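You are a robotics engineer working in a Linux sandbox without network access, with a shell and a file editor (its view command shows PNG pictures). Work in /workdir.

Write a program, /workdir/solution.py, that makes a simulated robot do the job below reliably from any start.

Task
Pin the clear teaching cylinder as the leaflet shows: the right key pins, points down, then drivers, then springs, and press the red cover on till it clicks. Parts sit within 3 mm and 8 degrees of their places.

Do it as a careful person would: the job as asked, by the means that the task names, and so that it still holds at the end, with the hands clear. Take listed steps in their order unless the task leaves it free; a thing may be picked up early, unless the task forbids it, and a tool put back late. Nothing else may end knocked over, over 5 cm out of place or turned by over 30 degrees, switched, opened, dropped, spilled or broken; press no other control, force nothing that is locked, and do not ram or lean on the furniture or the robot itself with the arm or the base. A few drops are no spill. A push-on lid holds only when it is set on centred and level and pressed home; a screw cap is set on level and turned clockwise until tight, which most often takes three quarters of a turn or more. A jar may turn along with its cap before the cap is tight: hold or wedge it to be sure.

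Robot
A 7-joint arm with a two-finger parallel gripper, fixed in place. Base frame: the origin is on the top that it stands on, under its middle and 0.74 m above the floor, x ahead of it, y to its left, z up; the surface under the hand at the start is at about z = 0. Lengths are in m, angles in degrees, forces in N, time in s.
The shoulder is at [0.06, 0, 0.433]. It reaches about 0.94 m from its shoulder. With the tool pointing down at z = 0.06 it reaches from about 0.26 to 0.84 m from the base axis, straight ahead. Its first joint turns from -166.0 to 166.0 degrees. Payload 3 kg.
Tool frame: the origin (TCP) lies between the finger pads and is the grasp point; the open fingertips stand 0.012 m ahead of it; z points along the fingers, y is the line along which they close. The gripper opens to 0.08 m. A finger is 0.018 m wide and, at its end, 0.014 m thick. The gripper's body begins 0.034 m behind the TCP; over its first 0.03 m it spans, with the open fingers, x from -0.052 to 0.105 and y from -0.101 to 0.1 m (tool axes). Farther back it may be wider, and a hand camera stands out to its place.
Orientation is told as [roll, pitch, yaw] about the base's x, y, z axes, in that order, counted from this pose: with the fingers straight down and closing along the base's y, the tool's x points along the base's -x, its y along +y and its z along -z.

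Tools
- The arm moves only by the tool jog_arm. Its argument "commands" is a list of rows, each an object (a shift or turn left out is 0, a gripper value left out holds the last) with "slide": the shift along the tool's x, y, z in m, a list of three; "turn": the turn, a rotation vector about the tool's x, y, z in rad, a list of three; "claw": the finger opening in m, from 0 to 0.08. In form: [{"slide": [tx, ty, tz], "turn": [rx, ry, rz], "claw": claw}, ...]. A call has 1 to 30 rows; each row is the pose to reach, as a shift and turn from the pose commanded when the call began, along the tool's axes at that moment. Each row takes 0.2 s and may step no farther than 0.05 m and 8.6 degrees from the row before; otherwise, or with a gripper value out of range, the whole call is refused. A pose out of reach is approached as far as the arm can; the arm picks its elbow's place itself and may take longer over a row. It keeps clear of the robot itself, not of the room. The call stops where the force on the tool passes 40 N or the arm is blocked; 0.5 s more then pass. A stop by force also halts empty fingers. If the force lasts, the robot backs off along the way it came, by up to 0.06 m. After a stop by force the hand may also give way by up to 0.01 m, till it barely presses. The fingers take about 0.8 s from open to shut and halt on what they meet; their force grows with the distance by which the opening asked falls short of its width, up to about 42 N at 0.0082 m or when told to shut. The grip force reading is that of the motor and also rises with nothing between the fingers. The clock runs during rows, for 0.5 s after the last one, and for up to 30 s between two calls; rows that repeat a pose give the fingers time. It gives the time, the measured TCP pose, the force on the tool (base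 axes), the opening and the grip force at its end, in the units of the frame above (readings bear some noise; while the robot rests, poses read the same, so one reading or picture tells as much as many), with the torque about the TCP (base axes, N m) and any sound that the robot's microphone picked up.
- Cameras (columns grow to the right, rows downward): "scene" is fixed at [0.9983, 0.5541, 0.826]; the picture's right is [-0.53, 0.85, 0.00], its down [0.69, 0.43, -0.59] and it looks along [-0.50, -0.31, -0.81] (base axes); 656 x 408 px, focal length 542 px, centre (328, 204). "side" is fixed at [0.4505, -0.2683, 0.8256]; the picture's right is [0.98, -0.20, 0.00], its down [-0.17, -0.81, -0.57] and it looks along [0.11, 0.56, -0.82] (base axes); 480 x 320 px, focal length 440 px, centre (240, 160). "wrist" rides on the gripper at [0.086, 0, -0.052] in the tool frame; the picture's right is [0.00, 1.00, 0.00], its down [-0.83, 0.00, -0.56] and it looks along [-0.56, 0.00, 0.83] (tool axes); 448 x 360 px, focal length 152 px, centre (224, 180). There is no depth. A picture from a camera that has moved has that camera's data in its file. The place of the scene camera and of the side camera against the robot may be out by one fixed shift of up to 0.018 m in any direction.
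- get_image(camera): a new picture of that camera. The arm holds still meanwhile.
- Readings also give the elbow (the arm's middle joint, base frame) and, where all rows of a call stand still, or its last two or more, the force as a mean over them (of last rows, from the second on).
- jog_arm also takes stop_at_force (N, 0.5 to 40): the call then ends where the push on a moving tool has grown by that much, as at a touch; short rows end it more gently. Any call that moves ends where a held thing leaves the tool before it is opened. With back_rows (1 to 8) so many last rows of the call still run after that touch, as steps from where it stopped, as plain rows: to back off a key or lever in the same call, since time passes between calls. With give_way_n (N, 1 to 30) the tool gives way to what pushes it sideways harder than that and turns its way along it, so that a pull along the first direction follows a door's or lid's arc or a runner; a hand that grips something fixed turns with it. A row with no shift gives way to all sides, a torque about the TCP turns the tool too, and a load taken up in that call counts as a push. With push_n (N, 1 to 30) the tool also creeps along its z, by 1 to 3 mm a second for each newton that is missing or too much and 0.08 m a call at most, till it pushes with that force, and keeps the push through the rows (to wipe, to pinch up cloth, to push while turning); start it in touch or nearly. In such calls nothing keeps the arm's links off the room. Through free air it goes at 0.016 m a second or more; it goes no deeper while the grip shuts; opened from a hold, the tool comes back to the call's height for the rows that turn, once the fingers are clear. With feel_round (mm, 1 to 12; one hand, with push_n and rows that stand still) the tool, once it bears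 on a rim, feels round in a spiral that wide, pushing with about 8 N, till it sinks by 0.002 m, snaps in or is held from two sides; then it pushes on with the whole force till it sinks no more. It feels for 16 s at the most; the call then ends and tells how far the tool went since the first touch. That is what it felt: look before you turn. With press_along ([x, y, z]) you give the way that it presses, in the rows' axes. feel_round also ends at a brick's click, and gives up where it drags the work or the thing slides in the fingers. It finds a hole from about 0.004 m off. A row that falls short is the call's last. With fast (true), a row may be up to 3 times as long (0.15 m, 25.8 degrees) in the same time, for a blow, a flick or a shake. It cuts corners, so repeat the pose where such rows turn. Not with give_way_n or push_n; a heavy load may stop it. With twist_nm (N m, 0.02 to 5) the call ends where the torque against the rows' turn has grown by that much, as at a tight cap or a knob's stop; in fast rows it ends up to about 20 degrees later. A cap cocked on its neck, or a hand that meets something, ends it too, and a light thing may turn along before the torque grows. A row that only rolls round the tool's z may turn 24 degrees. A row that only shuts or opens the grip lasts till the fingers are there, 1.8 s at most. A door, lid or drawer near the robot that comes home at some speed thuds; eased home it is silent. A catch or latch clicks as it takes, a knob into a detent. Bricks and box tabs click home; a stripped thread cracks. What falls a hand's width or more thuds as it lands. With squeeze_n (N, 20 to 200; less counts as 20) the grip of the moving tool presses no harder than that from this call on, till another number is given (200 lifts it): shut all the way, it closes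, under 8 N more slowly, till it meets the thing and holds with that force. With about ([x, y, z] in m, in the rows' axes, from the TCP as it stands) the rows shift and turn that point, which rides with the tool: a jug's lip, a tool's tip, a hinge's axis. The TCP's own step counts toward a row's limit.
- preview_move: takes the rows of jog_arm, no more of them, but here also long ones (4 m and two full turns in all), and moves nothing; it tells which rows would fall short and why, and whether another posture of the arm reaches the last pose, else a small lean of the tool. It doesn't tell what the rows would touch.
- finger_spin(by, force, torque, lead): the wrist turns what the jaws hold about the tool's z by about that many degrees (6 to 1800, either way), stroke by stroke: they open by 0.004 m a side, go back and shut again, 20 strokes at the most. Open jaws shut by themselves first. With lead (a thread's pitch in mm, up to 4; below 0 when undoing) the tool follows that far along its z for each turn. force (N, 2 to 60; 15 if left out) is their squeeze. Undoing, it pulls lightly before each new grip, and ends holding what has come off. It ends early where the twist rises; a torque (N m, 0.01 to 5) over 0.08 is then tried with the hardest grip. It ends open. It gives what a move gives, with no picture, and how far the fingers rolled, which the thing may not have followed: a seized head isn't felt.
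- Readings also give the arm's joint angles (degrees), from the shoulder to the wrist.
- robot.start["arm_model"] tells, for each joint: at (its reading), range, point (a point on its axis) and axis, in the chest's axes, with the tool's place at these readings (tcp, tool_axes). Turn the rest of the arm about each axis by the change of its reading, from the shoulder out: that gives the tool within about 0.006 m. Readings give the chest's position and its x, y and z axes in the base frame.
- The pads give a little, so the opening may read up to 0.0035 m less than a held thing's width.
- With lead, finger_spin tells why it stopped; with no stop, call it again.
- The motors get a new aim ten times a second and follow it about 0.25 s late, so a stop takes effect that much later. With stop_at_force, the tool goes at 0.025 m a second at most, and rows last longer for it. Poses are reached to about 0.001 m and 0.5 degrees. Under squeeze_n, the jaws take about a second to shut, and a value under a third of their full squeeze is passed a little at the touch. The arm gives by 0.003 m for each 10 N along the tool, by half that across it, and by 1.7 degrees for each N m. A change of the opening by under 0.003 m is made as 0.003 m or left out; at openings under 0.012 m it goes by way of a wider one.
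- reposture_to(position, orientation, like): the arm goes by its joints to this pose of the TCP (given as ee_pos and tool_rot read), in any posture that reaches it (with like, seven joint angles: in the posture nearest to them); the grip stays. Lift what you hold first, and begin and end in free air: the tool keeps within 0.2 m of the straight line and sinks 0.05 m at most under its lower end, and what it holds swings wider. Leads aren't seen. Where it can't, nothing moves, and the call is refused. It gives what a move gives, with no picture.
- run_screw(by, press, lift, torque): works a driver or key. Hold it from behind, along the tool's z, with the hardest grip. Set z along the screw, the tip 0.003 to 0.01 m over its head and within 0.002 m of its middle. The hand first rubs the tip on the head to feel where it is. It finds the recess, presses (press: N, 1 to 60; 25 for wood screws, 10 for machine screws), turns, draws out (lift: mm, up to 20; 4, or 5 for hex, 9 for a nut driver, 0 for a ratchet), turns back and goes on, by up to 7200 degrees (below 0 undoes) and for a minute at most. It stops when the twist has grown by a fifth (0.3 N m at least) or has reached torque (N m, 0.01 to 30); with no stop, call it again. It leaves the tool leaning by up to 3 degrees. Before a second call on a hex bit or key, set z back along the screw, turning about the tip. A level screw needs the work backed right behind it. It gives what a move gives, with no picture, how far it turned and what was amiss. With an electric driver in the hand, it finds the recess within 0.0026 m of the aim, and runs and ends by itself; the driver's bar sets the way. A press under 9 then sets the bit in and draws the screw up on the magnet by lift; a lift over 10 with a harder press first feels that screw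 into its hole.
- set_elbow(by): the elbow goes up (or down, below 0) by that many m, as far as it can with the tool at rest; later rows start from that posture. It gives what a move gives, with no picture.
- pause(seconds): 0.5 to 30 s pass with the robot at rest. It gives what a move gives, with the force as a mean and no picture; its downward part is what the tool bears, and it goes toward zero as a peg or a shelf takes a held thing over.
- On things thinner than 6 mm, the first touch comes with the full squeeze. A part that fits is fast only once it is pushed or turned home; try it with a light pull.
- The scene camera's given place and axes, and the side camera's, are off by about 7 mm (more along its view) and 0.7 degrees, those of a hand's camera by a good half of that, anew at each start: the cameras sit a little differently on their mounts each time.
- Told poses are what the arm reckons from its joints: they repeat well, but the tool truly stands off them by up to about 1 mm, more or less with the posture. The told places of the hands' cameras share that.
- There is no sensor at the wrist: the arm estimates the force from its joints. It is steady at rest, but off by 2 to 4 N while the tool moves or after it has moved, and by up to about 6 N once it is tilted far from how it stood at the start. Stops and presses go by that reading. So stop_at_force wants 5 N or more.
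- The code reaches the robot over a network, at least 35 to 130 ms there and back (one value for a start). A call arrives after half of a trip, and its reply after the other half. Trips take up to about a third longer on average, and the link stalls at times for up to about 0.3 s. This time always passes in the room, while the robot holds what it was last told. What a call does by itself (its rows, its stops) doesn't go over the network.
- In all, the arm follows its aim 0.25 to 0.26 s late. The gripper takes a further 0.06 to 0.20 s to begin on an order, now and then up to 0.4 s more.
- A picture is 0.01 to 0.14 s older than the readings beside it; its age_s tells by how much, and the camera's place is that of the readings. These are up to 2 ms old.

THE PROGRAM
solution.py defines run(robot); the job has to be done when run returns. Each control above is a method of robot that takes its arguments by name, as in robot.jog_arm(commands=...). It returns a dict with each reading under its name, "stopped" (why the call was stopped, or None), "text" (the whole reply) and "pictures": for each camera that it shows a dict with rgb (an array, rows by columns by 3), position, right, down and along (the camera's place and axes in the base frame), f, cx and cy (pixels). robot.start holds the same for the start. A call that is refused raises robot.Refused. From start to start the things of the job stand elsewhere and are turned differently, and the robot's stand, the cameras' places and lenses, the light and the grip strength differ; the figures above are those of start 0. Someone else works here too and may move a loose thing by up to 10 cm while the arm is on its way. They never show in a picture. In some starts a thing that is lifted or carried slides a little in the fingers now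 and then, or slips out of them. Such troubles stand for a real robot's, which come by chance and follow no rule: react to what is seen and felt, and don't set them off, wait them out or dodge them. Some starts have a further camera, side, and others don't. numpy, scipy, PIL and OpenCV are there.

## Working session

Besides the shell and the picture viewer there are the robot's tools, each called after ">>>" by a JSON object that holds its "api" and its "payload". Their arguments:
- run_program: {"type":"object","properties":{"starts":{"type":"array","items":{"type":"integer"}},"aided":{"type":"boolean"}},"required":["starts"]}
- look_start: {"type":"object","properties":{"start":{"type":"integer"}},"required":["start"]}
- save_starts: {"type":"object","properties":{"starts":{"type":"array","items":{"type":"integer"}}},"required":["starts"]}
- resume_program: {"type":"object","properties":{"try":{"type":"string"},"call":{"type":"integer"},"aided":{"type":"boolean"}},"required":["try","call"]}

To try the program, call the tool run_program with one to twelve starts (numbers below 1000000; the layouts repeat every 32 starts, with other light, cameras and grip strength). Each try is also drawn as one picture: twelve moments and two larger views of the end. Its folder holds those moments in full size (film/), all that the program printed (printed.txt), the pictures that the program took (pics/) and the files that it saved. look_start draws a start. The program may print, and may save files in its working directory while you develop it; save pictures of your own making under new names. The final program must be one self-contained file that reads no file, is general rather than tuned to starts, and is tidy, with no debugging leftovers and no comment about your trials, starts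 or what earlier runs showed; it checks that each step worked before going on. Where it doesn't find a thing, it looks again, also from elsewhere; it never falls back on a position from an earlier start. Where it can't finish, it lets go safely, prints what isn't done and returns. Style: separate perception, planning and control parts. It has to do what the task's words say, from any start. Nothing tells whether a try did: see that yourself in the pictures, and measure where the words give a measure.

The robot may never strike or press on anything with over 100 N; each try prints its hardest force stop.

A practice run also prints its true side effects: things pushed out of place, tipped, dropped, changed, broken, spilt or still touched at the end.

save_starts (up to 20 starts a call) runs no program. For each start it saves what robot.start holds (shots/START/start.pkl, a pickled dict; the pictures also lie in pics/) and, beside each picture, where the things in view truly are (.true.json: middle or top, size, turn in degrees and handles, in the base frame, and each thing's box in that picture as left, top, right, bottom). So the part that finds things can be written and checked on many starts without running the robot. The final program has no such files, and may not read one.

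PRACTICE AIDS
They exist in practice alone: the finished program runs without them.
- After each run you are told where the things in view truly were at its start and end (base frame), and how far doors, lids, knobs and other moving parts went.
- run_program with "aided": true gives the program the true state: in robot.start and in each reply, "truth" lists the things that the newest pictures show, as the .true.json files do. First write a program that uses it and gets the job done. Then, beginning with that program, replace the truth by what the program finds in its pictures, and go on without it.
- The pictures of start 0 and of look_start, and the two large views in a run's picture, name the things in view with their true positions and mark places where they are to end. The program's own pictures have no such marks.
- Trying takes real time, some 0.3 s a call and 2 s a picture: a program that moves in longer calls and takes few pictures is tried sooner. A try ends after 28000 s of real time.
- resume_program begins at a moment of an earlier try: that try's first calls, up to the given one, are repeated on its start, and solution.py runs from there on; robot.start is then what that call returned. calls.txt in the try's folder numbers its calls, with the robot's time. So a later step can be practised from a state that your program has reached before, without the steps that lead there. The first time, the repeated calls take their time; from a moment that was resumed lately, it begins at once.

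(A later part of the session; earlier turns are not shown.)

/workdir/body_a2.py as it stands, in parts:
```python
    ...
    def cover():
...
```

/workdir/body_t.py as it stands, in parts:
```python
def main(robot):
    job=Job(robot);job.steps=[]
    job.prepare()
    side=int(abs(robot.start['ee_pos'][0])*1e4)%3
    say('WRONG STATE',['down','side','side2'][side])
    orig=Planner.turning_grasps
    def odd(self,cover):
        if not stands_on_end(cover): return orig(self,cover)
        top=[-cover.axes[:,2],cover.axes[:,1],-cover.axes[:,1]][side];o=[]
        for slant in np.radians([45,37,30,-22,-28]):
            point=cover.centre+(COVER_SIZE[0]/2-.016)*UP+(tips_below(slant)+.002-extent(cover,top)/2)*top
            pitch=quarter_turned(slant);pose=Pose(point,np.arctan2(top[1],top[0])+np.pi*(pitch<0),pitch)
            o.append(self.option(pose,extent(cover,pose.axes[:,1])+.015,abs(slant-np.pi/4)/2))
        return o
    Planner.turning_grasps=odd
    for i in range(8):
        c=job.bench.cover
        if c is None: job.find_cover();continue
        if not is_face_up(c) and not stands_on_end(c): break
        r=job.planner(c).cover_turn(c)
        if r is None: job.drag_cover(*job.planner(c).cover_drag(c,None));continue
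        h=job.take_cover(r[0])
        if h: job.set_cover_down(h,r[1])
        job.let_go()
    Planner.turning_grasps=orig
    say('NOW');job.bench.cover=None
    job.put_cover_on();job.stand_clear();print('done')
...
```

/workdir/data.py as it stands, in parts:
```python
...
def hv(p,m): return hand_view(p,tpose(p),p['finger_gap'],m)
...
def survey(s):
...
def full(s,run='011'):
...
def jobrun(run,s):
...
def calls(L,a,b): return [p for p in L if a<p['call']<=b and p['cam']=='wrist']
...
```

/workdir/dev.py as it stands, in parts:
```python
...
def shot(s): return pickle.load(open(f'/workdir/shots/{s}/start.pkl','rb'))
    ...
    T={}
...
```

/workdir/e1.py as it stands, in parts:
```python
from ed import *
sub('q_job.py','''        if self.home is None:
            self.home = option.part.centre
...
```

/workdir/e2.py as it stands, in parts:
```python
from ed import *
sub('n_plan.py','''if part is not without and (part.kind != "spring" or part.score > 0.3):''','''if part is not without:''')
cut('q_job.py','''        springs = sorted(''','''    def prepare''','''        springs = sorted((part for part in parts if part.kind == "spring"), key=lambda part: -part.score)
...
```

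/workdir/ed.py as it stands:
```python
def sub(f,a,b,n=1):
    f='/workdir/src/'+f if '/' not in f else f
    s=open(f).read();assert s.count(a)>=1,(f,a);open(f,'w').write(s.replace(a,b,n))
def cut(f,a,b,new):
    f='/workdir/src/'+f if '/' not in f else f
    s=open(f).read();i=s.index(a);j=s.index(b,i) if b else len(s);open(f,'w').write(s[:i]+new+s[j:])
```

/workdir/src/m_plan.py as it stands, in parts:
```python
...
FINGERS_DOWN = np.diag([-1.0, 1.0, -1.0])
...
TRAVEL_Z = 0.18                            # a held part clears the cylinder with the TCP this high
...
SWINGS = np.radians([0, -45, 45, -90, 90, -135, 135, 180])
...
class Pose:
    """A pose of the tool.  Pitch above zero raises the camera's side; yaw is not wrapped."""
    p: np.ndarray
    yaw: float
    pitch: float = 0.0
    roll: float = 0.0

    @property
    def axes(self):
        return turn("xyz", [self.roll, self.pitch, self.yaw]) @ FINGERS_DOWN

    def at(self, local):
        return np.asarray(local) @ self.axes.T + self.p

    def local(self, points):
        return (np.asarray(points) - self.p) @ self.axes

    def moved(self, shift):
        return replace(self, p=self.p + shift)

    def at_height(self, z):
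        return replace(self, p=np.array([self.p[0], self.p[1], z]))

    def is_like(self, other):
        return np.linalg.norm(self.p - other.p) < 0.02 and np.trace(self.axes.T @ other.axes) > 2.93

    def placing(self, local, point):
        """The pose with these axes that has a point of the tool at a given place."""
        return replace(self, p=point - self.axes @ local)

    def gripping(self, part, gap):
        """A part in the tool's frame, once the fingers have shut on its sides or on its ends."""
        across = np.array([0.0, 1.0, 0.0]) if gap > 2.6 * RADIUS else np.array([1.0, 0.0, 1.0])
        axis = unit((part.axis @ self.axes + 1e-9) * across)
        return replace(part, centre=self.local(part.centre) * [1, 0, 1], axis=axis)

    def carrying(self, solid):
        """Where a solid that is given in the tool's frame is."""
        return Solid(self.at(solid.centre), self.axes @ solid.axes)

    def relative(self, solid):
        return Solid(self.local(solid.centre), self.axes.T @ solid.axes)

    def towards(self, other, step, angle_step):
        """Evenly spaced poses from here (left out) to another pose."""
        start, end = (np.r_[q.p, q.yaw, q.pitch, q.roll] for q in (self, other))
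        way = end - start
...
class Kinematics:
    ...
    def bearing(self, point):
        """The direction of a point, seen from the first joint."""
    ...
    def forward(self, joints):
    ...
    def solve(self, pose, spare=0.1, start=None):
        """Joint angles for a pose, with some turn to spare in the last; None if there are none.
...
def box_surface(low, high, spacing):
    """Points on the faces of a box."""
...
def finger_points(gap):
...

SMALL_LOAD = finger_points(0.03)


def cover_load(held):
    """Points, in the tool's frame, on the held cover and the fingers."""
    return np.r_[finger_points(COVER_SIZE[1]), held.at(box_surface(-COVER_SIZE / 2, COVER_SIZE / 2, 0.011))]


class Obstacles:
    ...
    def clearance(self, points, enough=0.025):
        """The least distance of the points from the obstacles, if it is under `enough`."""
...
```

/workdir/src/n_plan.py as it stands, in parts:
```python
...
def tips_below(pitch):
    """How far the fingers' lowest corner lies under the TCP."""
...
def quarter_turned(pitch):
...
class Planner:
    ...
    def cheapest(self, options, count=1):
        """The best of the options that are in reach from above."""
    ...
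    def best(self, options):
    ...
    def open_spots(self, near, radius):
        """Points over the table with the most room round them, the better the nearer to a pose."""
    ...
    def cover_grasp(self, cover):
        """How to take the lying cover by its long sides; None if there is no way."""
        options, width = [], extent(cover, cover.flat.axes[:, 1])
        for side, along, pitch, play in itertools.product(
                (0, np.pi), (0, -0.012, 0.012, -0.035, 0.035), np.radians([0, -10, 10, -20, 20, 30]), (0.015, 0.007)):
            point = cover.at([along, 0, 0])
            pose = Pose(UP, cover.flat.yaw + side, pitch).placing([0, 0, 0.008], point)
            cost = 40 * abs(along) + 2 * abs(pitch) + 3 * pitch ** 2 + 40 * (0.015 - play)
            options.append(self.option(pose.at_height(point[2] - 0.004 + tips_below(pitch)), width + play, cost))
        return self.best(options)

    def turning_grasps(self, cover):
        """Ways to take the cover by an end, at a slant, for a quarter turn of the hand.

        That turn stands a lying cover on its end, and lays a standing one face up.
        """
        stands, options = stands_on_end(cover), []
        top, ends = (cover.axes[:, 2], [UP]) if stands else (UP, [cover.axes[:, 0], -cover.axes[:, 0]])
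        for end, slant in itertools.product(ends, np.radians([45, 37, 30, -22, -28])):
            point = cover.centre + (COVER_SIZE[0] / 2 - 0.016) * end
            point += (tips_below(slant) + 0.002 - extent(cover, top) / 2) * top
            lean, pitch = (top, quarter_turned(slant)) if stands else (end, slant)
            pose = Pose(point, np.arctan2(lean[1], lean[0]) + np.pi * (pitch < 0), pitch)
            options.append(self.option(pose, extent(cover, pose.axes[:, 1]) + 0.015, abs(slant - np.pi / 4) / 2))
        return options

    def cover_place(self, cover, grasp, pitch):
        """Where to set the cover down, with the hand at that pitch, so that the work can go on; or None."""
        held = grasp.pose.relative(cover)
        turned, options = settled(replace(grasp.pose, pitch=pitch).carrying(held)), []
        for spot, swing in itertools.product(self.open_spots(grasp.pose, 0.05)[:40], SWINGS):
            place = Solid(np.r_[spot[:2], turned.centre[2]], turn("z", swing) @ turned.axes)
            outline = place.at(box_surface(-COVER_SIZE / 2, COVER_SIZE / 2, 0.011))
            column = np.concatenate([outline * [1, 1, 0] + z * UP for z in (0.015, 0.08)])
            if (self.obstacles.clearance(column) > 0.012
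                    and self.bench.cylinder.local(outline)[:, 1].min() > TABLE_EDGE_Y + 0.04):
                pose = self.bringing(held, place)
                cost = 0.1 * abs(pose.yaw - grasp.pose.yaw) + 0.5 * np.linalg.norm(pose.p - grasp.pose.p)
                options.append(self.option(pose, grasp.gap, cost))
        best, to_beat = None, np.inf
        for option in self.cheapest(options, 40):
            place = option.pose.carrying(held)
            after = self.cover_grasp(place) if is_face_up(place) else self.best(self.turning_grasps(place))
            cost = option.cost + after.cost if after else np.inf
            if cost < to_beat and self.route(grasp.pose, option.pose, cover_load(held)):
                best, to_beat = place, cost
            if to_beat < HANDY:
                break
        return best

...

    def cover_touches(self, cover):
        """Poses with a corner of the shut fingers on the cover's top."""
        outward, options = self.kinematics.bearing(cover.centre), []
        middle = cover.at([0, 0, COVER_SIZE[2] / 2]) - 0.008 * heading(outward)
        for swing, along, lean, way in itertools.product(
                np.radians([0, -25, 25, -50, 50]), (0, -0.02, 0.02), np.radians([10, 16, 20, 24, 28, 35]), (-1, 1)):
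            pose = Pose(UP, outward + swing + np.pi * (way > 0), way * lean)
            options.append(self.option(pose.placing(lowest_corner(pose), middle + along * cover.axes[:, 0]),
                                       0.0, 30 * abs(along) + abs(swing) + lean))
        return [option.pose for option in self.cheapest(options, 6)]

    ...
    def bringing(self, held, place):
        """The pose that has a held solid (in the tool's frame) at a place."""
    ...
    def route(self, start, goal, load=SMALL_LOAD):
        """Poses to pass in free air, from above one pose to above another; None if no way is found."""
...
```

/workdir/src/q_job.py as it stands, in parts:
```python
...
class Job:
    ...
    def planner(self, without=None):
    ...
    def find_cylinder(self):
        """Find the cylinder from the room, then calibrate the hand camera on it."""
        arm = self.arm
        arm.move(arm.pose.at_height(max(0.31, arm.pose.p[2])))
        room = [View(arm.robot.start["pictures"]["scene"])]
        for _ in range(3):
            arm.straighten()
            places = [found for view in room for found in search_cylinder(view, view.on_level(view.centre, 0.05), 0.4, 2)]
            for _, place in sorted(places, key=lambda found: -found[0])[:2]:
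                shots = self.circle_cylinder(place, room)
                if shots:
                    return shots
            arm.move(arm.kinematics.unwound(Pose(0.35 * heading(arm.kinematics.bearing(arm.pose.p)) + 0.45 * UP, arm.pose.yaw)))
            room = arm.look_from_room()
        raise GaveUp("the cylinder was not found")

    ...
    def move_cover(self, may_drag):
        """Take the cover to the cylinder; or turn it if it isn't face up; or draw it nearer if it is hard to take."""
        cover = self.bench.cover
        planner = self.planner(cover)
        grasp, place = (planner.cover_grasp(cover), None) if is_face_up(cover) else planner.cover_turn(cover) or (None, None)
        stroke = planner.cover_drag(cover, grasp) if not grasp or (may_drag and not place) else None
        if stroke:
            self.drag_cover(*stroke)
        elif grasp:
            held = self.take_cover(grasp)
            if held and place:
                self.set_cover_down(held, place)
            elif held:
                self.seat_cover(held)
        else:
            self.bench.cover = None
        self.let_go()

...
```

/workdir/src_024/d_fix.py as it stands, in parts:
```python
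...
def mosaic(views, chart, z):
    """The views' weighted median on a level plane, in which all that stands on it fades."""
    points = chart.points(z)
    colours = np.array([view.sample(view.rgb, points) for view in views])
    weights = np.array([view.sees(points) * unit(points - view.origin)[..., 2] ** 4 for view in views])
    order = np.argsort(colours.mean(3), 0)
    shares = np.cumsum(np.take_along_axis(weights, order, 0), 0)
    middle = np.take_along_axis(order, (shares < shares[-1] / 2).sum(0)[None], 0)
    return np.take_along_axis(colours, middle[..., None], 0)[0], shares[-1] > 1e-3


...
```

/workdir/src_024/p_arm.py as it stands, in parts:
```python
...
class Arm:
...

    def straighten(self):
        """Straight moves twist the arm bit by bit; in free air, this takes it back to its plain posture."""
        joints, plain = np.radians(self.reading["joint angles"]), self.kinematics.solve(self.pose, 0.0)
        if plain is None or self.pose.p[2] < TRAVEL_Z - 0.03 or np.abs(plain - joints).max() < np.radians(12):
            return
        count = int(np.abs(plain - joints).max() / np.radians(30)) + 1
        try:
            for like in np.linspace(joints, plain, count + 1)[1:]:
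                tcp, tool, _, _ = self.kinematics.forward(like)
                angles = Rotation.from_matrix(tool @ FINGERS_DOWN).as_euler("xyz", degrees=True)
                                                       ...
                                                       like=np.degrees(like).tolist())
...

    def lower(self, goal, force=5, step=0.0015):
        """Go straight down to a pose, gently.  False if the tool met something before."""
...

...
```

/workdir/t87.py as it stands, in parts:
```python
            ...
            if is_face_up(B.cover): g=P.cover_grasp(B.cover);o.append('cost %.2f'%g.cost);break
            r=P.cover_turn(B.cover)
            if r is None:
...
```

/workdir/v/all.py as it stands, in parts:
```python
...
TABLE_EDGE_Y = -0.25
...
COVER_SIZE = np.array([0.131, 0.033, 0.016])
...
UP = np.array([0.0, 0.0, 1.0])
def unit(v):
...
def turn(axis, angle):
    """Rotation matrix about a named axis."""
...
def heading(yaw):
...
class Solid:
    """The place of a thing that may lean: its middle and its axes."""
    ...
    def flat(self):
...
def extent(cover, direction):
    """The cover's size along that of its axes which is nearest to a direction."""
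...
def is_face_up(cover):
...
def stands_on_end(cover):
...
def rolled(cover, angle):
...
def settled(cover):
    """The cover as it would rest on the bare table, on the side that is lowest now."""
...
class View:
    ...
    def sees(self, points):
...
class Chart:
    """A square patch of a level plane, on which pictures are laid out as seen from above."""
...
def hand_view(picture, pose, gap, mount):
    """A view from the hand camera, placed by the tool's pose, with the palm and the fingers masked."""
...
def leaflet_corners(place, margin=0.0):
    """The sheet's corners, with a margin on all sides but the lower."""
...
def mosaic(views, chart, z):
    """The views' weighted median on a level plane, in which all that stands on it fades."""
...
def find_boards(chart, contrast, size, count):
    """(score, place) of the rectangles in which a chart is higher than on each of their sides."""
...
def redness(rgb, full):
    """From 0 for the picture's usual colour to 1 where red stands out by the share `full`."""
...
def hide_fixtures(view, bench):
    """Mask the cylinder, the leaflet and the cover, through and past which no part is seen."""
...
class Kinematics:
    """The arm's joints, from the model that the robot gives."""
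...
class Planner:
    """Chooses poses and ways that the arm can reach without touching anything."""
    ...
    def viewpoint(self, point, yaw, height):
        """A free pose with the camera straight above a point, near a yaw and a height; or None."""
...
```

```bash
cd /workdir; grep -c "^[0-9]* set " runs/02[4578]_*/spy.txt | tr '\n' ' '; python3 - <<'E'
from ed import *
cut('p_arm.py','    def straighten(self):','    def lower(','''    @property
    def joints(self):
        return np.radians(self.reading["joint angles"])

    def turn_joints(self, joints):
        """Go to a posture in a few steps.  False if the robot found no way."""
        count = int(np.abs(joints - self.joints).max() / np.radians(30)) + 1
        try:
            for like in np.linspace(self.joints, joints, count + 1)[1:]:
                tcp, tool, _, _ = self.kinematics.forward(like)
                angles = Rotation.from_matrix(tool @ FINGERS_DOWN).as_euler("xyz", degrees=True)
                self.reading = self.robot.reposture_to(position=tcp.tolist(), orientation=angles.tolist(),
                                                       like=np.degrees(like).tolist())
        except self.robot.Refused:
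            return False
        return True

    def straighten(self):
        """Straight moves twist the arm bit by bit; in free air, this takes it back to its plain posture."""
        plain = self.kinematics.solve(self.pose, 0.0)
        if plain is None or self.pose.p[2] < TRAVEL_Z - 0.03:
            return False
        return np.abs(plain - self.joints).max() < np.radians(12) or self.turn_joints(plain)

    def untangle(self):
        """Straighten the arm; as long as the post is in the way of that, swing the arm toward the front."""
        for _ in range(6):
            swing = -np.sign(self.kinematics.bearing(self.pose.p)) * np.radians(10)
            if self.straighten() or not self.turn_joints(self.joints + swing * np.eye(7)[0]):
                return

''')
sub('q_job.py',"""        for _ in range(3):
            arm.straighten()""","""        for _ in range(3):
            arm.untangle()""")
N='n_plan.py'
sub(N,"""        options, width = [], extent(cover, cover.flat.axes[:, 1])
""","""        options, width, top = [], extent(cover, cover.flat.axes[:, 1]), extent(cover, UP) / 2
""")
sub(N,"pose.at_height(point[2] - 0.004 + tips_below(pitch)), width + play","pose.at_height(point[2] + top - 0.012 + tips_below(pitch)), width + play")
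sub(N,"point += (tips_below(slant) + 0.002 - extent(cover, top) / 2) * top","point += (extent(cover, top) / 2 - 0.014 + tips_below(slant)) * top")
cut(N,"    def cover_place(self, cover, grasp, pitch):","    def cover_touches",'''    def cover_places(self, cover, grasp, pitch):
        """Places to set the cover down with the hand at that pitch, the best for the next grasp first."""
        held = grasp.pose.relative(cover)
        turned, options, rated = settled(replace(grasp.pose, pitch=pitch).carrying(held)), [], []
        for spot, swing in itertools.product(self.open_spots(grasp.pose, 0.05)[:40], SWINGS):
            place = Solid(np.r_[spot[:2], turned.centre[2]], turn("z", swing) @ turned.axes)
            footprint = place.at(COVER_SURFACE) * [1, 1, 0]
            if (self.obstacles.clearance(np.r_[footprint + 0.015 * UP, footprint + 0.08 * UP]) > 0.012
                    and self.bench.cylinder.local(footprint)[:, 1].min() > TABLE_EDGE_Y + 0.04):
                pose = self.bringing(held, place)
                cost = 0.1 * abs(pose.yaw - grasp.pose.yaw) + 0.5 * np.linalg.norm(pose.p - grasp.pose.p)
                options.append(self.option(pose, grasp.gap, cost))
        for option in self.cheapest(options, 40):
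            place = option.pose.carrying(held)
            after = self.cover_grasp(place) if is_face_up(place) else self.best(self.turning_grasps(place))
            if after:
                rated.append(replace(option, cost=option.cost + 2 * after.cost))
        return (option.pose.carrying(held) for option in sorted(rated, key=lambda option: option.cost)
                if self.route(grasp.pose, option.pose, cover_load(held)))

    def cover_turn(self, cover):
        """A grasp, and the place where a quarter turn of the hand sets the cover down; or None."""
        is_level = np.abs(cover.axes[2]).max() > 0.995
        return next(((grasp, place) for grasp in self.cheapest(self.turning_grasps(cover) if is_level else [], 4)
                     for place in self.cover_places(cover, grasp, quarter_turned(grasp.pose.pitch))), None)

    def cover_shift(self, cover):
        """A grasp of the lying cover, and a place where it can be turned; or None."""
        grasp = None if stands_on_end(cover) else self.cover_grasp(cover)
        places = itertools.islice(self.cover_places(cover, grasp, grasp.pose.pitch), 8) if grasp else []
        return next(((grasp, place) for place in places if self.cover_turn(place)), None)

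''')
sub('m_plan.py',"held.at(box_surface(-COVER_SIZE / 2, COVER_SIZE / 2, 0.011))]","held.at(COVER_SURFACE)]")
sub('m_plan.py',"SMALL_LOAD = finger_points(0.03)\n","SMALL_LOAD = finger_points(0.03)\nCOVER_SURFACE = box_surface(-COVER_SIZE / 2, COVER_SIZE / 2, 0.011)\n")
sub('q_job.py',"""        grasp, place = (planner.cover_grasp(cover), None) if is_face_up(cover) else planner.cover_turn(cover) or (None, None)
""","""        if is_face_up(cover):
            grasp, place = planner.cover_grasp(cover), None
        else:
            grasp, place = planner.cover_turn(cover) or planner.cover_shift(cover) or (None, None)
""")
sub('/workdir/t87.py',"r=P.cover_turn(B.cover)","r=P.cover_turn(B.cover) or P.cover_shift(B.cover)")
sub('/workdir/body_t.py',"r=job.planner(c).cover_turn(c)","r=job.planner(c).cover_turn(c) or job.planner(c).cover_shift(rolled(c,np.pi))\n        if r and not stands_on_end(r[1]) and not stands_on_end(c): r=(r[0],rolled(r[1],np.pi))")
sub('/workdir/body_t.py',"(tips_below(slant)+.002-extent(cover,top)/2)","(tips_below(slant)-.014+extent(cover,top)/2)")
E
(python3 t87.py 0 > v/a.txt 2>&1 & python3 t87.py 1 > v/b.txt 2>&1; wait); cat v/a.txt v/b.txt | sed 's/ own[0-9]*//g'
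```

```text
runs/024_start1/spy.txt:0 runs/024_start11/spy.txt:0 runs/024_start12/spy.txt:0 runs/024_start4/spy.txt:0 runs/025_start32/spy.txt:0 runs/025_start48/spy.txt:0 runs/025_start49/spy.txt:0 runs/025_start50/spy.txt:0 runs/025_start51/spy.txt:0 runs/025_start52/spy.txt:0 runs/025_start53/spy.txt:0 runs/025_start70/spy.txt:0 runs/027_start51/spy.txt:0 runs/028_start14/spy.txt:0 runs/028_start17/spy.txt:0 runs/028_start20/spy.txt:0 runs/028_start49/spy.txt:3 runs/028_start8/spy.txt:0 1 down(0.28 -0.06) [-20>-20 sw-45 c1.6] down(0.27 -0.03) [30>-60 sw-90 c0.5] end(-0.30 -0.00) [68>-22 sw45 c0.6] up(-0.27 -0.00) cost 0.04 19s
1 side(0.28 -0.07) [-22>68 sw135 c0.6] end(0.27 -0.06) [-45>45 sw-135 c0.0] up(-0.30 -0.06) cost 0.04 10s
13 down(0.31 -0.06) [-22>68 sw90 c1.6] end(0.21 -0.06) [-45>45 sw0 c0.0] up(0.21 -0.06) cost 0.03 7s
13 side(0.28 -0.01) [-22>68 sw-45 c0.6] end(-0.30 -0.12) [-45>45 sw45 c0.0] up(0.24 -0.06) cost 0.05 6s
15 down(0.24 0.01) [-22>68 sw45 c1.0] end(0.21 -0.06) [-45>45 sw45 c0.0] up(0.24 -0.03) cost 0.03 4s
15 side(0.27 0.04) [-22>68 sw-135 c0.6] end(0.24 0.03) [-45>45 sw90 c0.0] up(0.24 -0.06) cost 0.03 5s
17 down(0.25 -0.11) [30>-60 sw45 c0.4] end(0.24 -0.18) [-45>45 sw-180 c0.2] up(0.24 -0.12) cost 0.00 5s
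17 side(0.25 -0.13) [45>-45 sw90 c0.0] end(0.27 -0.18) [-45>45 sw-90 c0.1] up(0.24 -0.06) cost 0.01 4s
21 down(0.24 0.05) drag drag [30>-60 sw135 c0.5] end(-0.30 -0.06) [68>-22 sw45 c0.6] up(-0.27 -0.12) cost 0.04 32s
21 side(0.24 0.06) drag [30>-60 sw135 c0.5] end(0.24 0.00) [-45>45 sw-90 c0.0] up(-0.30 -0.15) cost 0.01 14s
4 down(0.29 0.04) drag [-10>-10 sw0 c0.4] down(-0.24 -0.18) [37>-53 sw-0 c0.3] end(-0.27 -0.18) [-45>45 sw-180 c0.2] up(-0.30 -0.15) cost 0.00 23s
4 side(0.27 0.05) [-22>68 sw0 c0.9] end(-0.30 0.06) [-45>45 sw-90 c0.0] up(-0.30 -0.15) cost 0.00 18s
10 down(0.24 -0.12) [0>0 sw0 c0.0] down(0.24 -0.06) [37>-53 sw-45 c0.4] end(0.21 -0.03) [68>-22 sw-0 c0.6] up(0.27 0.06) cost 0.01 8s
10 side(0.22 -0.09) [-22>68 sw135 c0.6] end(0.21 -0.09) [-45>45 sw90 c0.0] up(0.21 -0.09) cost 0.02 3s
14 down(0.25 -0.11) [37>-53 sw0 c0.3] end(0.24 -0.03) [68>-22 sw0 c0.6] up(0.24 0.06) cost 0.02 4s
14 side(0.25 -0.13) [-22>68 sw0 c0.7] end(-0.30 0.00) [-45>45 sw-90 c0.2] up(0.27 -0.06) cost 0.03 22s
16 down(0.23 -0.03) [30>-60 sw-90 c0.4] end(-0.30 -0.18) [68>-22 sw90 c0.6] up(-0.30 -0.12) cost 0.03 14s
16 side(0.25 -0.04) [37>-53 sw-135 c0.1] end(0.27 -0.00) [-45>45 sw45 c0.0] up(0.24 -0.00) cost 0.04 7s
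20 down(0.31 -0.15) [37>-53 sw45 c0.3] end(0.27 -0.18) [68>-22 sw90 c0.6] up(0.30 -0.15) cost 0.03 11s
20 side(0.30 -0.18) [45>-45 sw-0 c0.0] end(0.21 -0.15) [-45>45 sw-45 c0.1] up(0.24 -0.15) cost 0.02 9s
38 down(0.26 0.06) [30>-60 sw180 c0.5] end(0.24 0.00) [62>-28 sw0 c0.7] up(0.27 0.06) cost 0.02 7s
38 side(0.31 0.04) [45>-45 sw135 c0.1] end(0.30 -0.06) [-45>45 sw-45 c0.0] up(0.30 -0.03) cost 0.01 7s
8 down(0.30 0.05) [-22>68 sw90 c1.3] end(-0.30 -0.00) [-45>45 sw-180 c0.0] up(0.27 0.03) cost 1.07 21s
8 side(0.23 0.05) [-22>68 sw45 c3.3] end(-0.30 0.06) [-45>45 sw-180 c0.0] up(-0.30 -0.06) cost 1.45 17s
```

```bash
cd /workdir; cat > t88.py <<'E'
from data import *
for s,rs in((17,[(77,95),(106,124),(127,150),(161,180)]),(20,[(65,83),(85,102)])):
    B,L,m=jobrun('028',s);B.cover=None
    for a,b in rs:
        g=[p for p in calls(L,a,b) if 'tour' in p['tag']];V=[hide_fixtures(hv(p,m),B) for p in g]
        t=[t for p in g for t in p['truth'] if 'cover' in t['name']][-1]
        chart=Chart([B.cylinder.x,B.cylinder.y],.48,.003);o=[]
        for z in(.016,.033):
            red=redness(mosaic(V,chart,z)[0],.25)
            for size in(COVER_SIZE[:2],COVER_SIZE[::2]):
                o+=['%.2f(%.0f)'%(sc,1e3*np.hypot(p.x-t['centre'][0],p.y-t['centre'][1])) for sc,p in find_boards(chart,red,size,2)];o.append('|')
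        print(s,a,len(V),t['centre'],t['tilt'],*o)
E
python3 t88.py
```

```text
17 77 8 [0.078, 0.367, 0.016] 90 0.36(4) 0.15(315) | 0.54(4) 0.20(414) | 0.43(1) 0.14(321) | 0.80(1) 0.17(387) |
17 106 8 [0.074, 0.365, 0.016] 90 0.24(658) 0.22(641) | 0.45(671) 0.38(684) | 0.32(631) 0.26(639) | 0.54(640) 0.25(536) |
17 127 8 [0.074, 0.365, 0.016] 90 0.39(1) 0.15(317) | 0.75(2) 0.21(421) | 0.35(1) 0.13(315) | 0.77(1) 0.17(318) |
17 161 8 [0.079, 0.379, 0.008] 180 0.77(1) 0.13(307) | 0.46(1) 0.19(408) | 0.73(3) 0.14(312) | 0.43(3) 0.17(308) |
20 65 7 [0.264, 0.346, 0.066] 90 0.15(302) 0.12(47) | 0.21(303) 0.18(412) | 0.13(48) 0.10(45) | 0.18(288) 0.12(190) |
20 85 8 [0.264, 0.346, 0.066] 90 0.38(723) 0.37(770) | 0.36(768) 0.33(699) | 0.38(689) 0.29(770) | 0.38(770) 0.37(745) |
```

```bash
cd /workdir; cat > t89.py <<'E'
from data import *
ims=[]
for s,a,b in((17,106,124),(20,85,102)):
    B,L,m=jobrun('028',s);B.cover=None
    g=[p for p in calls(L,a,b) if 'tour' in p['tag']];V=[hide_fixtures(hv(p,m),B) for p in g]
    chart=Chart([B.cylinder.x,B.cylinder.y],.48,.003)
    rgb=mosaic(V,chart,.016)[0];red=redness(rgb,.25)
    ims.append(np.hstack([rgb,np.repeat(red[...,None]*255,3,2)]).astype(np.uint8))
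cv2.imwrite('v/o.png',cv2.resize(np.vstack(ims),None,fx=1.5,fy=1.5)[...,::-1])
E
python3 t89.py; sed -n 1,25p src/f_parts.py
```

```text
# ---- Pins and springs -----------------------------------------------------------

LEANING = [np.cos(rise) * way + np.sin(rise) * UP for rise in np.radians([25, 50]) for way in CIRCLE[::2]]
YELLOW = 72         # a brass part with more yellowness is taken for the yellow key pin
SURE_SPRING = 0.47  # empty sockets and stains score less than that as springs


def hide_fixtures(view, bench):
    """Mask the cylinder, the leaflet and the cover, through and past which no part is seen."""
    cylinder = bench.cylinder
    view.hide(cylinder.at(grid((-0.063, 0.063), (-0.014, 0.014), (0.05, TOP_Z + 0.001))))
    for centre, disc, offset in (
            (BARREL_CENTRE, CIRCLE[::3, ::-1] * (BARREL_RADIUS + 0.003), [BARREL_LENGTH / 2, 0, 0]),
            (BOW_CENTRE, CIRCLE[::3, [0, 2, 1]] * (BOW_RADIUS + 0.004), [0, 0.005, 0])):
        view.hide(cylinder.at(centre + np.r_[disc + offset, disc - offset]))
    if bench.leaflet:
        view.hide(leaflet_corners(bench.leaflet, 0.01))
    if bench.cover:
        view.hide(bench.cover.at(COVER_CORNERS * [1.04, 1.15, 1.2]))
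    return view


def weighted_quantile(values, weights, share):
    order = np.argsort(values, 0)
    sums = np.cumsum(np.take_along_axis(weights, order, 0), 0)
```

View /workdir/v/o.png

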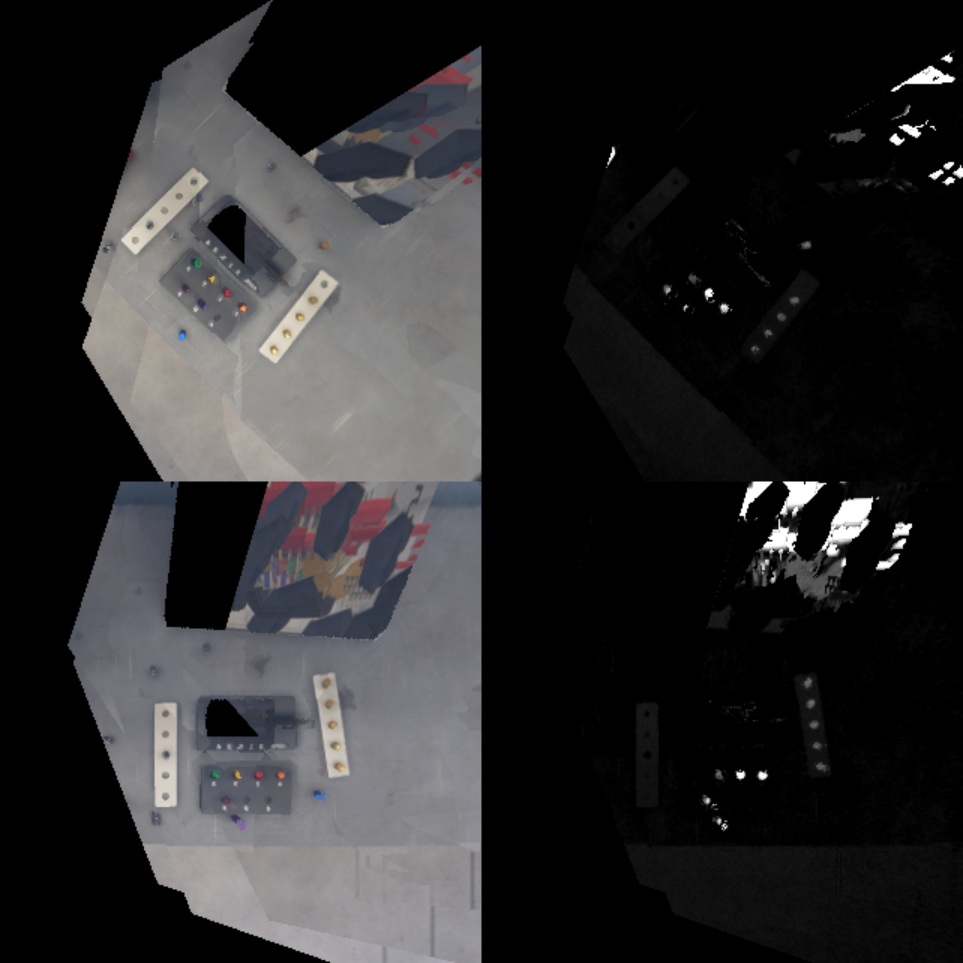

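```bash
cd /workdir; cat > t89.py <<'E'
from data import *
ims=[]
for s,a,b in((20,85,102),):
    B,L,m=jobrun('028',s);B.cover=None
    g=[p for p in calls(L,a,b) if 'tour' in p['tag']];V=[hide_fixtures(hv(p,m),B) for p in g]
    for v,p in zip(V,g):
        im=(v.rgb*(.45+.55*v.free[...,None])).astype(np.uint8).copy()
        print(B.cylinder.local(v.origin).round(2),p['tool_rot'])
        ims.append(im)
    print(B.cylinder.local(leaflet_corners(B.leaflet)).round(3))
cv2.imwrite('v/o.png',cv2.resize(np.vstack([np.hstack(ims[:4]),np.hstack(ims[4:])]),None,fx=.8,fy=.8)[...,::-1])
E
python3 t89.py
```

```text
[ 0.12 -0.14  0.26] [-0.1, 0.0, -20.1]
[ 0.19 -0.08  0.26] [0.0, -0.1, -20.9]
[ 0.16 -0.01  0.26] [0.2, 0.0, -32.6]
[0.06 0.03 0.26] [-0.1, 0.3, -42.3]
[-0.07  0.02  0.26] [0.1, -0.1, -44.6]
[-0.14 -0.04  0.26] [-0.3, 0.0, -40.8]
[-0.11 -0.12  0.26] [0.1, -0.2, -34.0]
[-0.01 -0.15  0.26] [0.0, 0.0, -26.8]
[[-0.276  0.176  0.   ]
 [ 0.143  0.204  0.   ]
 [ 0.133  0.352  0.257]
 [-0.286  0.324  0.257]]
```

View /workdir/v/o.png

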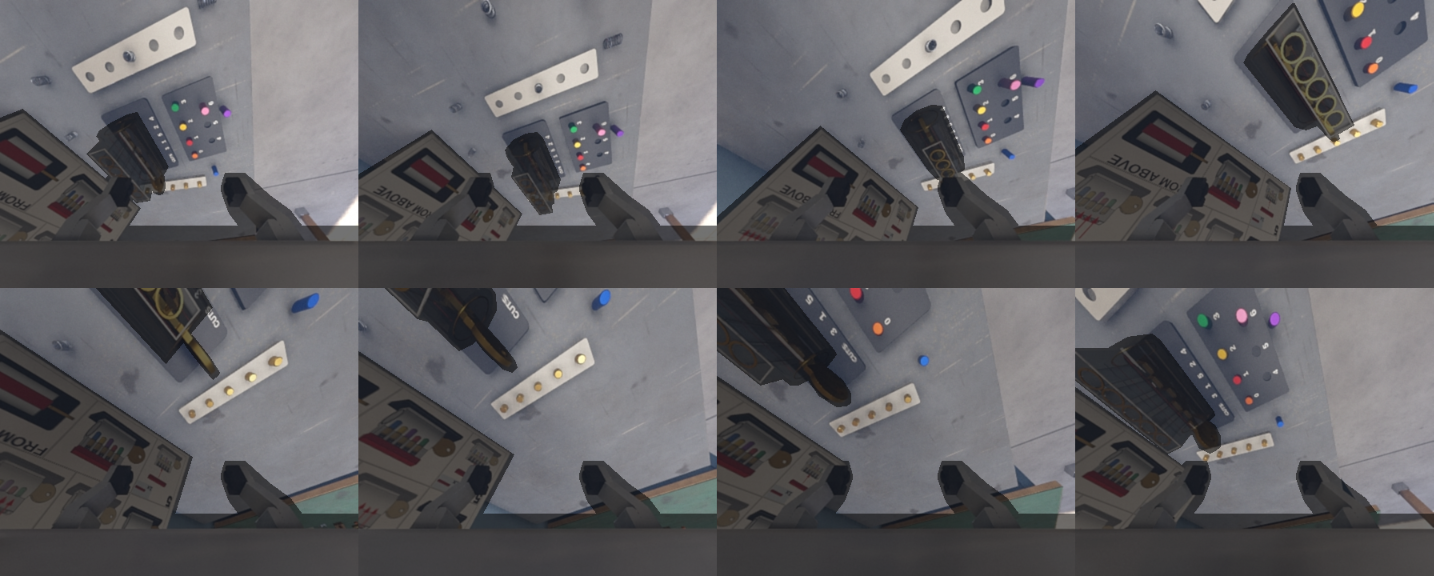

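```bash
cd /workdir; python3 - <<'E'
from ed import *
sub('d_fix.py',"""    return np.take_along_axis(colours, middle[..., None], 0)[0], shares[-1] > 1e-3
""","""    seen = shares[-1] > 1e-3
    return np.take_along_axis(colours, middle[..., None], 0)[0] * seen[..., None], seen
""")
E
sed -n 25,212p src/f_parts.py
```

```text
    sums = np.cumsum(np.take_along_axis(weights, order, 0), 0)
    index = np.take_along_axis(order, (sums < share * sums[-1]).sum(0)[None], 0)
    return np.take_along_axis(values, index, 0)[0] * (sums[-1] > 0)


def search_spots(views, images, chart, heights, floor, count):
    """Places at which the images show a patch of a part's size from most sides."""
    scores = []
    for points in map(chart.points, heights):
        weights = np.array([view.sees(points) / ((points - view.origin) ** 2).sum(2) ** 2 for view in views])
        agreed = weighted_quantile(np.array([v.sample(i, points) for v, i in zip(views, images)]), weights, 0.35)
        scores.append(chart.mean_over(agreed, np.r_[0.002 * CIRCLE, 0.0045 * CIRCLE], 0.0)
                      - chart.mean_over(agreed, 0.016 * CIRCLE, 0.0))
    spots = chart.best_places(lambda yaw: np.max(scores, 0), [0.0], count, 0.014)
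    return [place.at([0, 0, 0.012]) for score, place in spots if score > floor]


def nearest_views(views, point, count):
    seeing = [view for view in views if view.sees(point + 0.005 * np.r_[CIRCLE[::6], [UP]]).all()]
    return sorted(seeing, key=lambda view: np.linalg.norm(view.origin - point))[:count]


def colour_at(views, points):
    """The hue in degrees and the saturation of the strongest colour at some points, glare left out."""
    tints = np.concatenate([view.sample(view.tint, points) for view in views])
    brightness = np.concatenate([view.sample(view.rgb, points).max(1) * view.sees(points) for view in views])
    weights = (tints ** 2).sum(1) * np.where(brightness < 240, brightness, brightness / 50)
    x, y = (weighted_quantile(column, weights, 0.5) for column in tints.T)
    return np.degrees(np.arctan2(y, x)), np.hypot(x, y)


def matches(view, image, part, shifts):
    """For each shift of a part, by how much an image is higher inside its outline than round it."""
    sunk = BOARD_Z - SOCKET_Z if part.stands and abs(part.foot[2] - SOCKET_Z) < 0.002 else 0.0
    local, normals = outline(view, part.solid, part.corners(sunk), 2.5)
    pixels = view.project(part.solid.at(local) + shifts[:, None])
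    band = max(1.0, 0.0013 * view.scale(part.centre))
    depths = np.array([-2.6, -1.4, -0.6, 0.6, 1.4, 2.6])[:, None, None, None] * band
    values = read_pixels(image, pixels + depths * normals)
    seen = read_pixels(view.free, pixels + 0.6 * band * normals) > 0.99
    return ((values[:3].mean(0) - values[3:].mean(0)) * seen).sum(1) / np.maximum(seen.sum(1), len(local) / 2)


class PartFitter:
    """Fits a part of one kind to some views."""

    def __init__(self, views, kind):
        self.views, self.images = views, [view.evidence(kind) for view in views]

    def best_shift(self, part, shifts, steepness=0):
        weights = np.array([view.scale(part.centre) * unit(view.origin - part.centre)[2] ** steepness
                            for view in self.views])
        scores = [matches(view, image, part, shifts) for view, image in zip(self.views, self.images)]
        scores = weights @ scores / weights.sum()
        return replace(part.moved(shifts[scores.argmax()]), score=float(scores.max()))

    def slide(self, parts, reach, step):
        """The best fit among the given parts, each shifted on its level; one that leans, in height too."""
        steps = np.arange(-reach, reach + step / 2, step)
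        return max((self.best_shift(part, grid(steps, steps, [-step, 0.0, step] if part.leans else [0.0]))
                    for part in parts), key=lambda fit: fit.score)

    def refine(self, part, reach):
        """The best fit near a part that is known to stand, to lie or to lean."""
        for step, swing in ((0.001, 8.0), (0.0004, 3.0), (0.00015, 1.5)):
            swings = [0.0] if part.stands else np.radians([-swing, 0.0, swing])
            turned = [part.swung(*angles) for angles in itertools.product(swings, [0.0] if part.lies else swings)]
            part = self.slide(turned, reach, step)
            reach = 1.5 * step
        return part

    def from_above(self, part):
        """A part's score in the steepest views: these tell its posture, for its sides mirror the table."""
        return self.best_shift(part, grid(*[(-0.001, 0, 0.001)] * 2, [0.0]), steepness=6).score

    def settle(self, kind, spot, bench, reach=0.008):
        """The best fit near a spot: standing, else lying, else leaning, any way round."""
        fits = []
        for axes in ([UP], CIRCLE[:12], LEANING):
            part = self.slide([bench.resting(Part(kind, spot, axis)) for axis in axes], reach, 0.002)
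            fits.append(self.refine(part if axes is LEANING else bench.resting(part), 0.002))
        standing, lying, leaning = map(self.from_above, fits)
        if leaning > max(1.3 * standing, 1.1 * lying) and 0.25 < fits[2].axis[2] < 0.82:
            return fits[2]
        return fits[1] if lying > 1.1 * standing else fits[0]


def point_first(views, part):
    """A lying key pin, turned so that its point is where the best side view shows it."""
    if part.kind not in KEY_PINS or not part.lies:
        return part
    view = max(views, key=lambda v: v.scale(part.centre) * unit(v.origin - part.centre)[2] ** 2)
    images, leeway = [100 * view.evidence(part.kind)], np.array([0.0007, 0.002, 0.002, 0.05, 0.01, 0.001])
    this, other = (np.minimum(fit_outline([view], ((images, 3, 1.0), (images, 1.5, 0.4)),
                                          way.solid, way.corners(), leeway)[1], 1.5).mean()
                   for way in (part, part.reversed()))
    return replace(part if this <= other else part.reversed(), is_doubtful=abs(this - other) < 0.08)


def colour_of(views, part):
    return colour_at(views, part.head - np.linspace(0.001, 0.012, 5)[:, None] * part.axis)


def nearest_kind(hue):
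    return min(HUE, key=lambda kind: abs(wrap(HUE[kind] - hue, 360)))


def fit_pin(views, spot, bench):
    """The coloured pin or the driver at a spot; None if there is none."""
    kind = nearest_kind(colour_at(views, spot + np.linspace(-0.004, 0.026, 9)[:, None] * UP)[0])
    for _ in range(2):
        part = PartFitter(views, kind).settle(kind, spot, bench)
        hue, saturation = colour_of(views, part)
        kind, spot = nearest_kind(hue), part.centre
        if kind == part.kind:
            break
    if part.score < 0.2 or saturation < 0.22:
        return None
    if kind == "red" and bench.cover and bench.cover.flat.covers(part.centre, COVER_SIZE + 0.03):
        part.score *= 0.4  # it may be a corner of the cover
    if kind in ("yellow", "driver"):  # alike in hue, but the key pin is brighter and longer
        fitter = PartFitter(views, kind)
        pin, driver = (fitter.refine(bench.resting(replace(part, kind=k)), 0.003) for k in ("yellow", "driver"))
        yellowness = hue + 50 * saturation + 100 * (pin.score / driver.score - 1)
        part = replace(pin if yellowness > YELLOW else driver, yellowness=yellowness)
    return replace(point_first(views, part), is_doubtful=False)


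def fit_spring(views, spot, bench):
    part = PartFitter(views, "spring").settle("spring", spot, bench)
    if any(place.covers(part.centre, size) for place, size in bench.dark_boards) or part.leans:
        part.score *= 0.75  # printed figures and empty sockets look like these, too
    return part if part.score > 0.22 and colour_of(views, part)[1] < 0.3 else None


def find_parts(views, bench, centre, half):
    """The pins and springs that some views show in a patch of the table."""
    chart, parts = Chart(centre, half, 0.002), []
    colours, wires = [np.linalg.norm(view.tint, axis=2) for view in views], [view.wire for view in views]
    for fit, spots in ((fit_pin, search_spots(views, colours, chart, (0.011, 0.021, 0.031), 0.06, 30)),
                       (fit_spring, search_spots(views, wires, chart, (0.011, 0.019), 0.12, 40))):
        for spot in spots:
            near = nearest_views(views, spot, 6)
            if len(near) >= min(2, len(views)) and not any(part.covers(spot) for part in parts):
                part = fit(near, spot, bench)
                if part and not any(other.covers(part.centre) for other in parts):
                    parts.append(part)
    return parts


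def name_brass(parts, bench, has_yellow):
    """Make the labels agree with the count: five drivers and, while it is out, one yellow key pin."""
    def likeness(part):
        return part.yellowness - 100 * any(old.kind == "driver" and old.covers(part.centre) for old in bench.parts)

    brass = sorted((part for part in parts if part.kind in ("yellow", "driver")), key=likeness, reverse=True)
    for part in brass:
        is_yellow = has_yellow and part is brass[0] and (len(brass) > 5 or likeness(part) > YELLOW)
        part.kind = "yellow" if is_yellow else "driver"
        if part.stands:
            part.centre = bench.resting(part).centre


def refit_part(views, part, bench):
    """A part's exact place from near views, the last of them the nearest; None if it isn't there."""
    fitter, nearest = PartFitter(views, part.kind), PartFitter(views[-1:], part.kind)
    fit = fitter.refine(part, 0.005)
    if len(views) > 1 and part.kind != "spring":  # a spring is too faint from above to tell its posture
        other = fitter.settle(part.kind, part.centre, bench)
        fit = other if part.leans or fitter.from_above(other) > 1.15 * fitter.from_above(fit) else fit
    near_fit = nearest.refine(fit, 0.003)
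    if near_fit.score < (0.35 if part.kind == "spring" else 0.12):
        return None
    is_better = part.kind == "spring" or np.linalg.norm(near_fit.centre - fit.centre) > 0.0025
    return point_first(views, replace(near_fit if is_better else fit, score=max(part.score, near_fit.score)))


def shows_in_chamber(view, kind, index, cylinder):
    """Whether a part is seen through the cylinder's clear wall.  A spring also hides its driver's top."""
    def evidence(kind, depths=(0.0,)):
        head, face = seated(kind, index, cylinder).head, np.r_[0.002 * CIRCLE[::4], 0.004 * CIRCLE[::2]]
        return np.mean([view.sample(view.evidence(kind), head - depth * UP + face) for depth in depths])

    if kind == "spring":
        return evidence("spring", (0.0, 0.005, 0.010, 0.015)) - evidence("driver") > 0.42
    return evidence(kind) > 0.32
```

```bash
cd /workdir; cat > t90.py <<'E'
from data import *
pic=dict(shot(0)['pictures']['wrist']);m=np.full(6,1e-9)
def old(B,K,n):
    spread,twist=((1.0, 0.0), (1.4, 0.5), (0.75, -1.0), (1.2, -0.5))[n];P=Planner(K,B)
    for angle in np.radians(np.arange(0, 360, 45)) + twist:
        point = B.cylinder.at([0.22 * spread * np.cos(angle), 0.13 * spread * np.sin(angle) - 0.045, 0])
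        bearing = K.bearing(point)
        yield P.viewpoint(point - 0.03 * heading(bearing + twist), bearing + twist, 0.20)
def new(B,K,n):
    spread,twist=((1.0, 0.0), (1.4, 0.5), (0.75, -1.0), (1.2, -0.5))[n];P=Planner(K,B)
    yield from old(B,K,n)
    nearest=0.33*heading(K.bearing(B.cylinder.at([0,-.05,0])))+[.06,0,0]
    for side in(-.06,.06):
        point=B.cylinder.at([np.sign(B.cylinder.local(nearest)[0])*.2,-.05+side,0])
        yield P.viewpoint(point,K.bearing(point)+np.pi+side*5,.20)
ims=[]
xs,ys=np.meshgrid(np.arange(-.42,.42,.005),np.arange(.2,-.25,-.005))
for s in(1,17,20,8,14):
    B,_,_=survey(s);K=Kinematics(shot(s));pts=B.cylinder.at(np.stack([xs,ys,0*xs+.012],-1));row=[]
    for n in range(4):
        poses=[p for p in eval(sys.argv[1])(B,K,n) if p]
        B.cover=None;V=[hide_fixtures(hand_view(pic,p,.08,m),B) for p in poses]
        cnt=sum((v.sees(pts)&(unit(v.origin-pts)[...,2]>.6))*1 for v in V)
        im=np.array([[255,0,0],[255,160,0],[200,200,0],[0,160,0]],np.uint8)[np.minimum(cnt,3)].copy()
        for p in B.parts: l=B.cylinder.local(p.centre);cv2.circle(im,(int((l[0]+.42)/.005),int((.2-l[1])/.005)),1,(0,0,0),-1)
        l=B.cylinder.local([.06,0,0]);cv2.circle(im,(int((l[0]+.42)/.005),int((.2-l[1])/.005)),30,(0,0,255),1)
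        row.append(cv2.copyMakeBorder(im,2,2,2,2,0))
    ims.append(np.hstack(row))
cv2.imwrite('v/o.png',cv2.resize(np.vstack(ims),None,fx=1.5,fy=1.5,interpolation=0)[...,::-1])
E
python3 t90.py old
```

```text
(no output)
```

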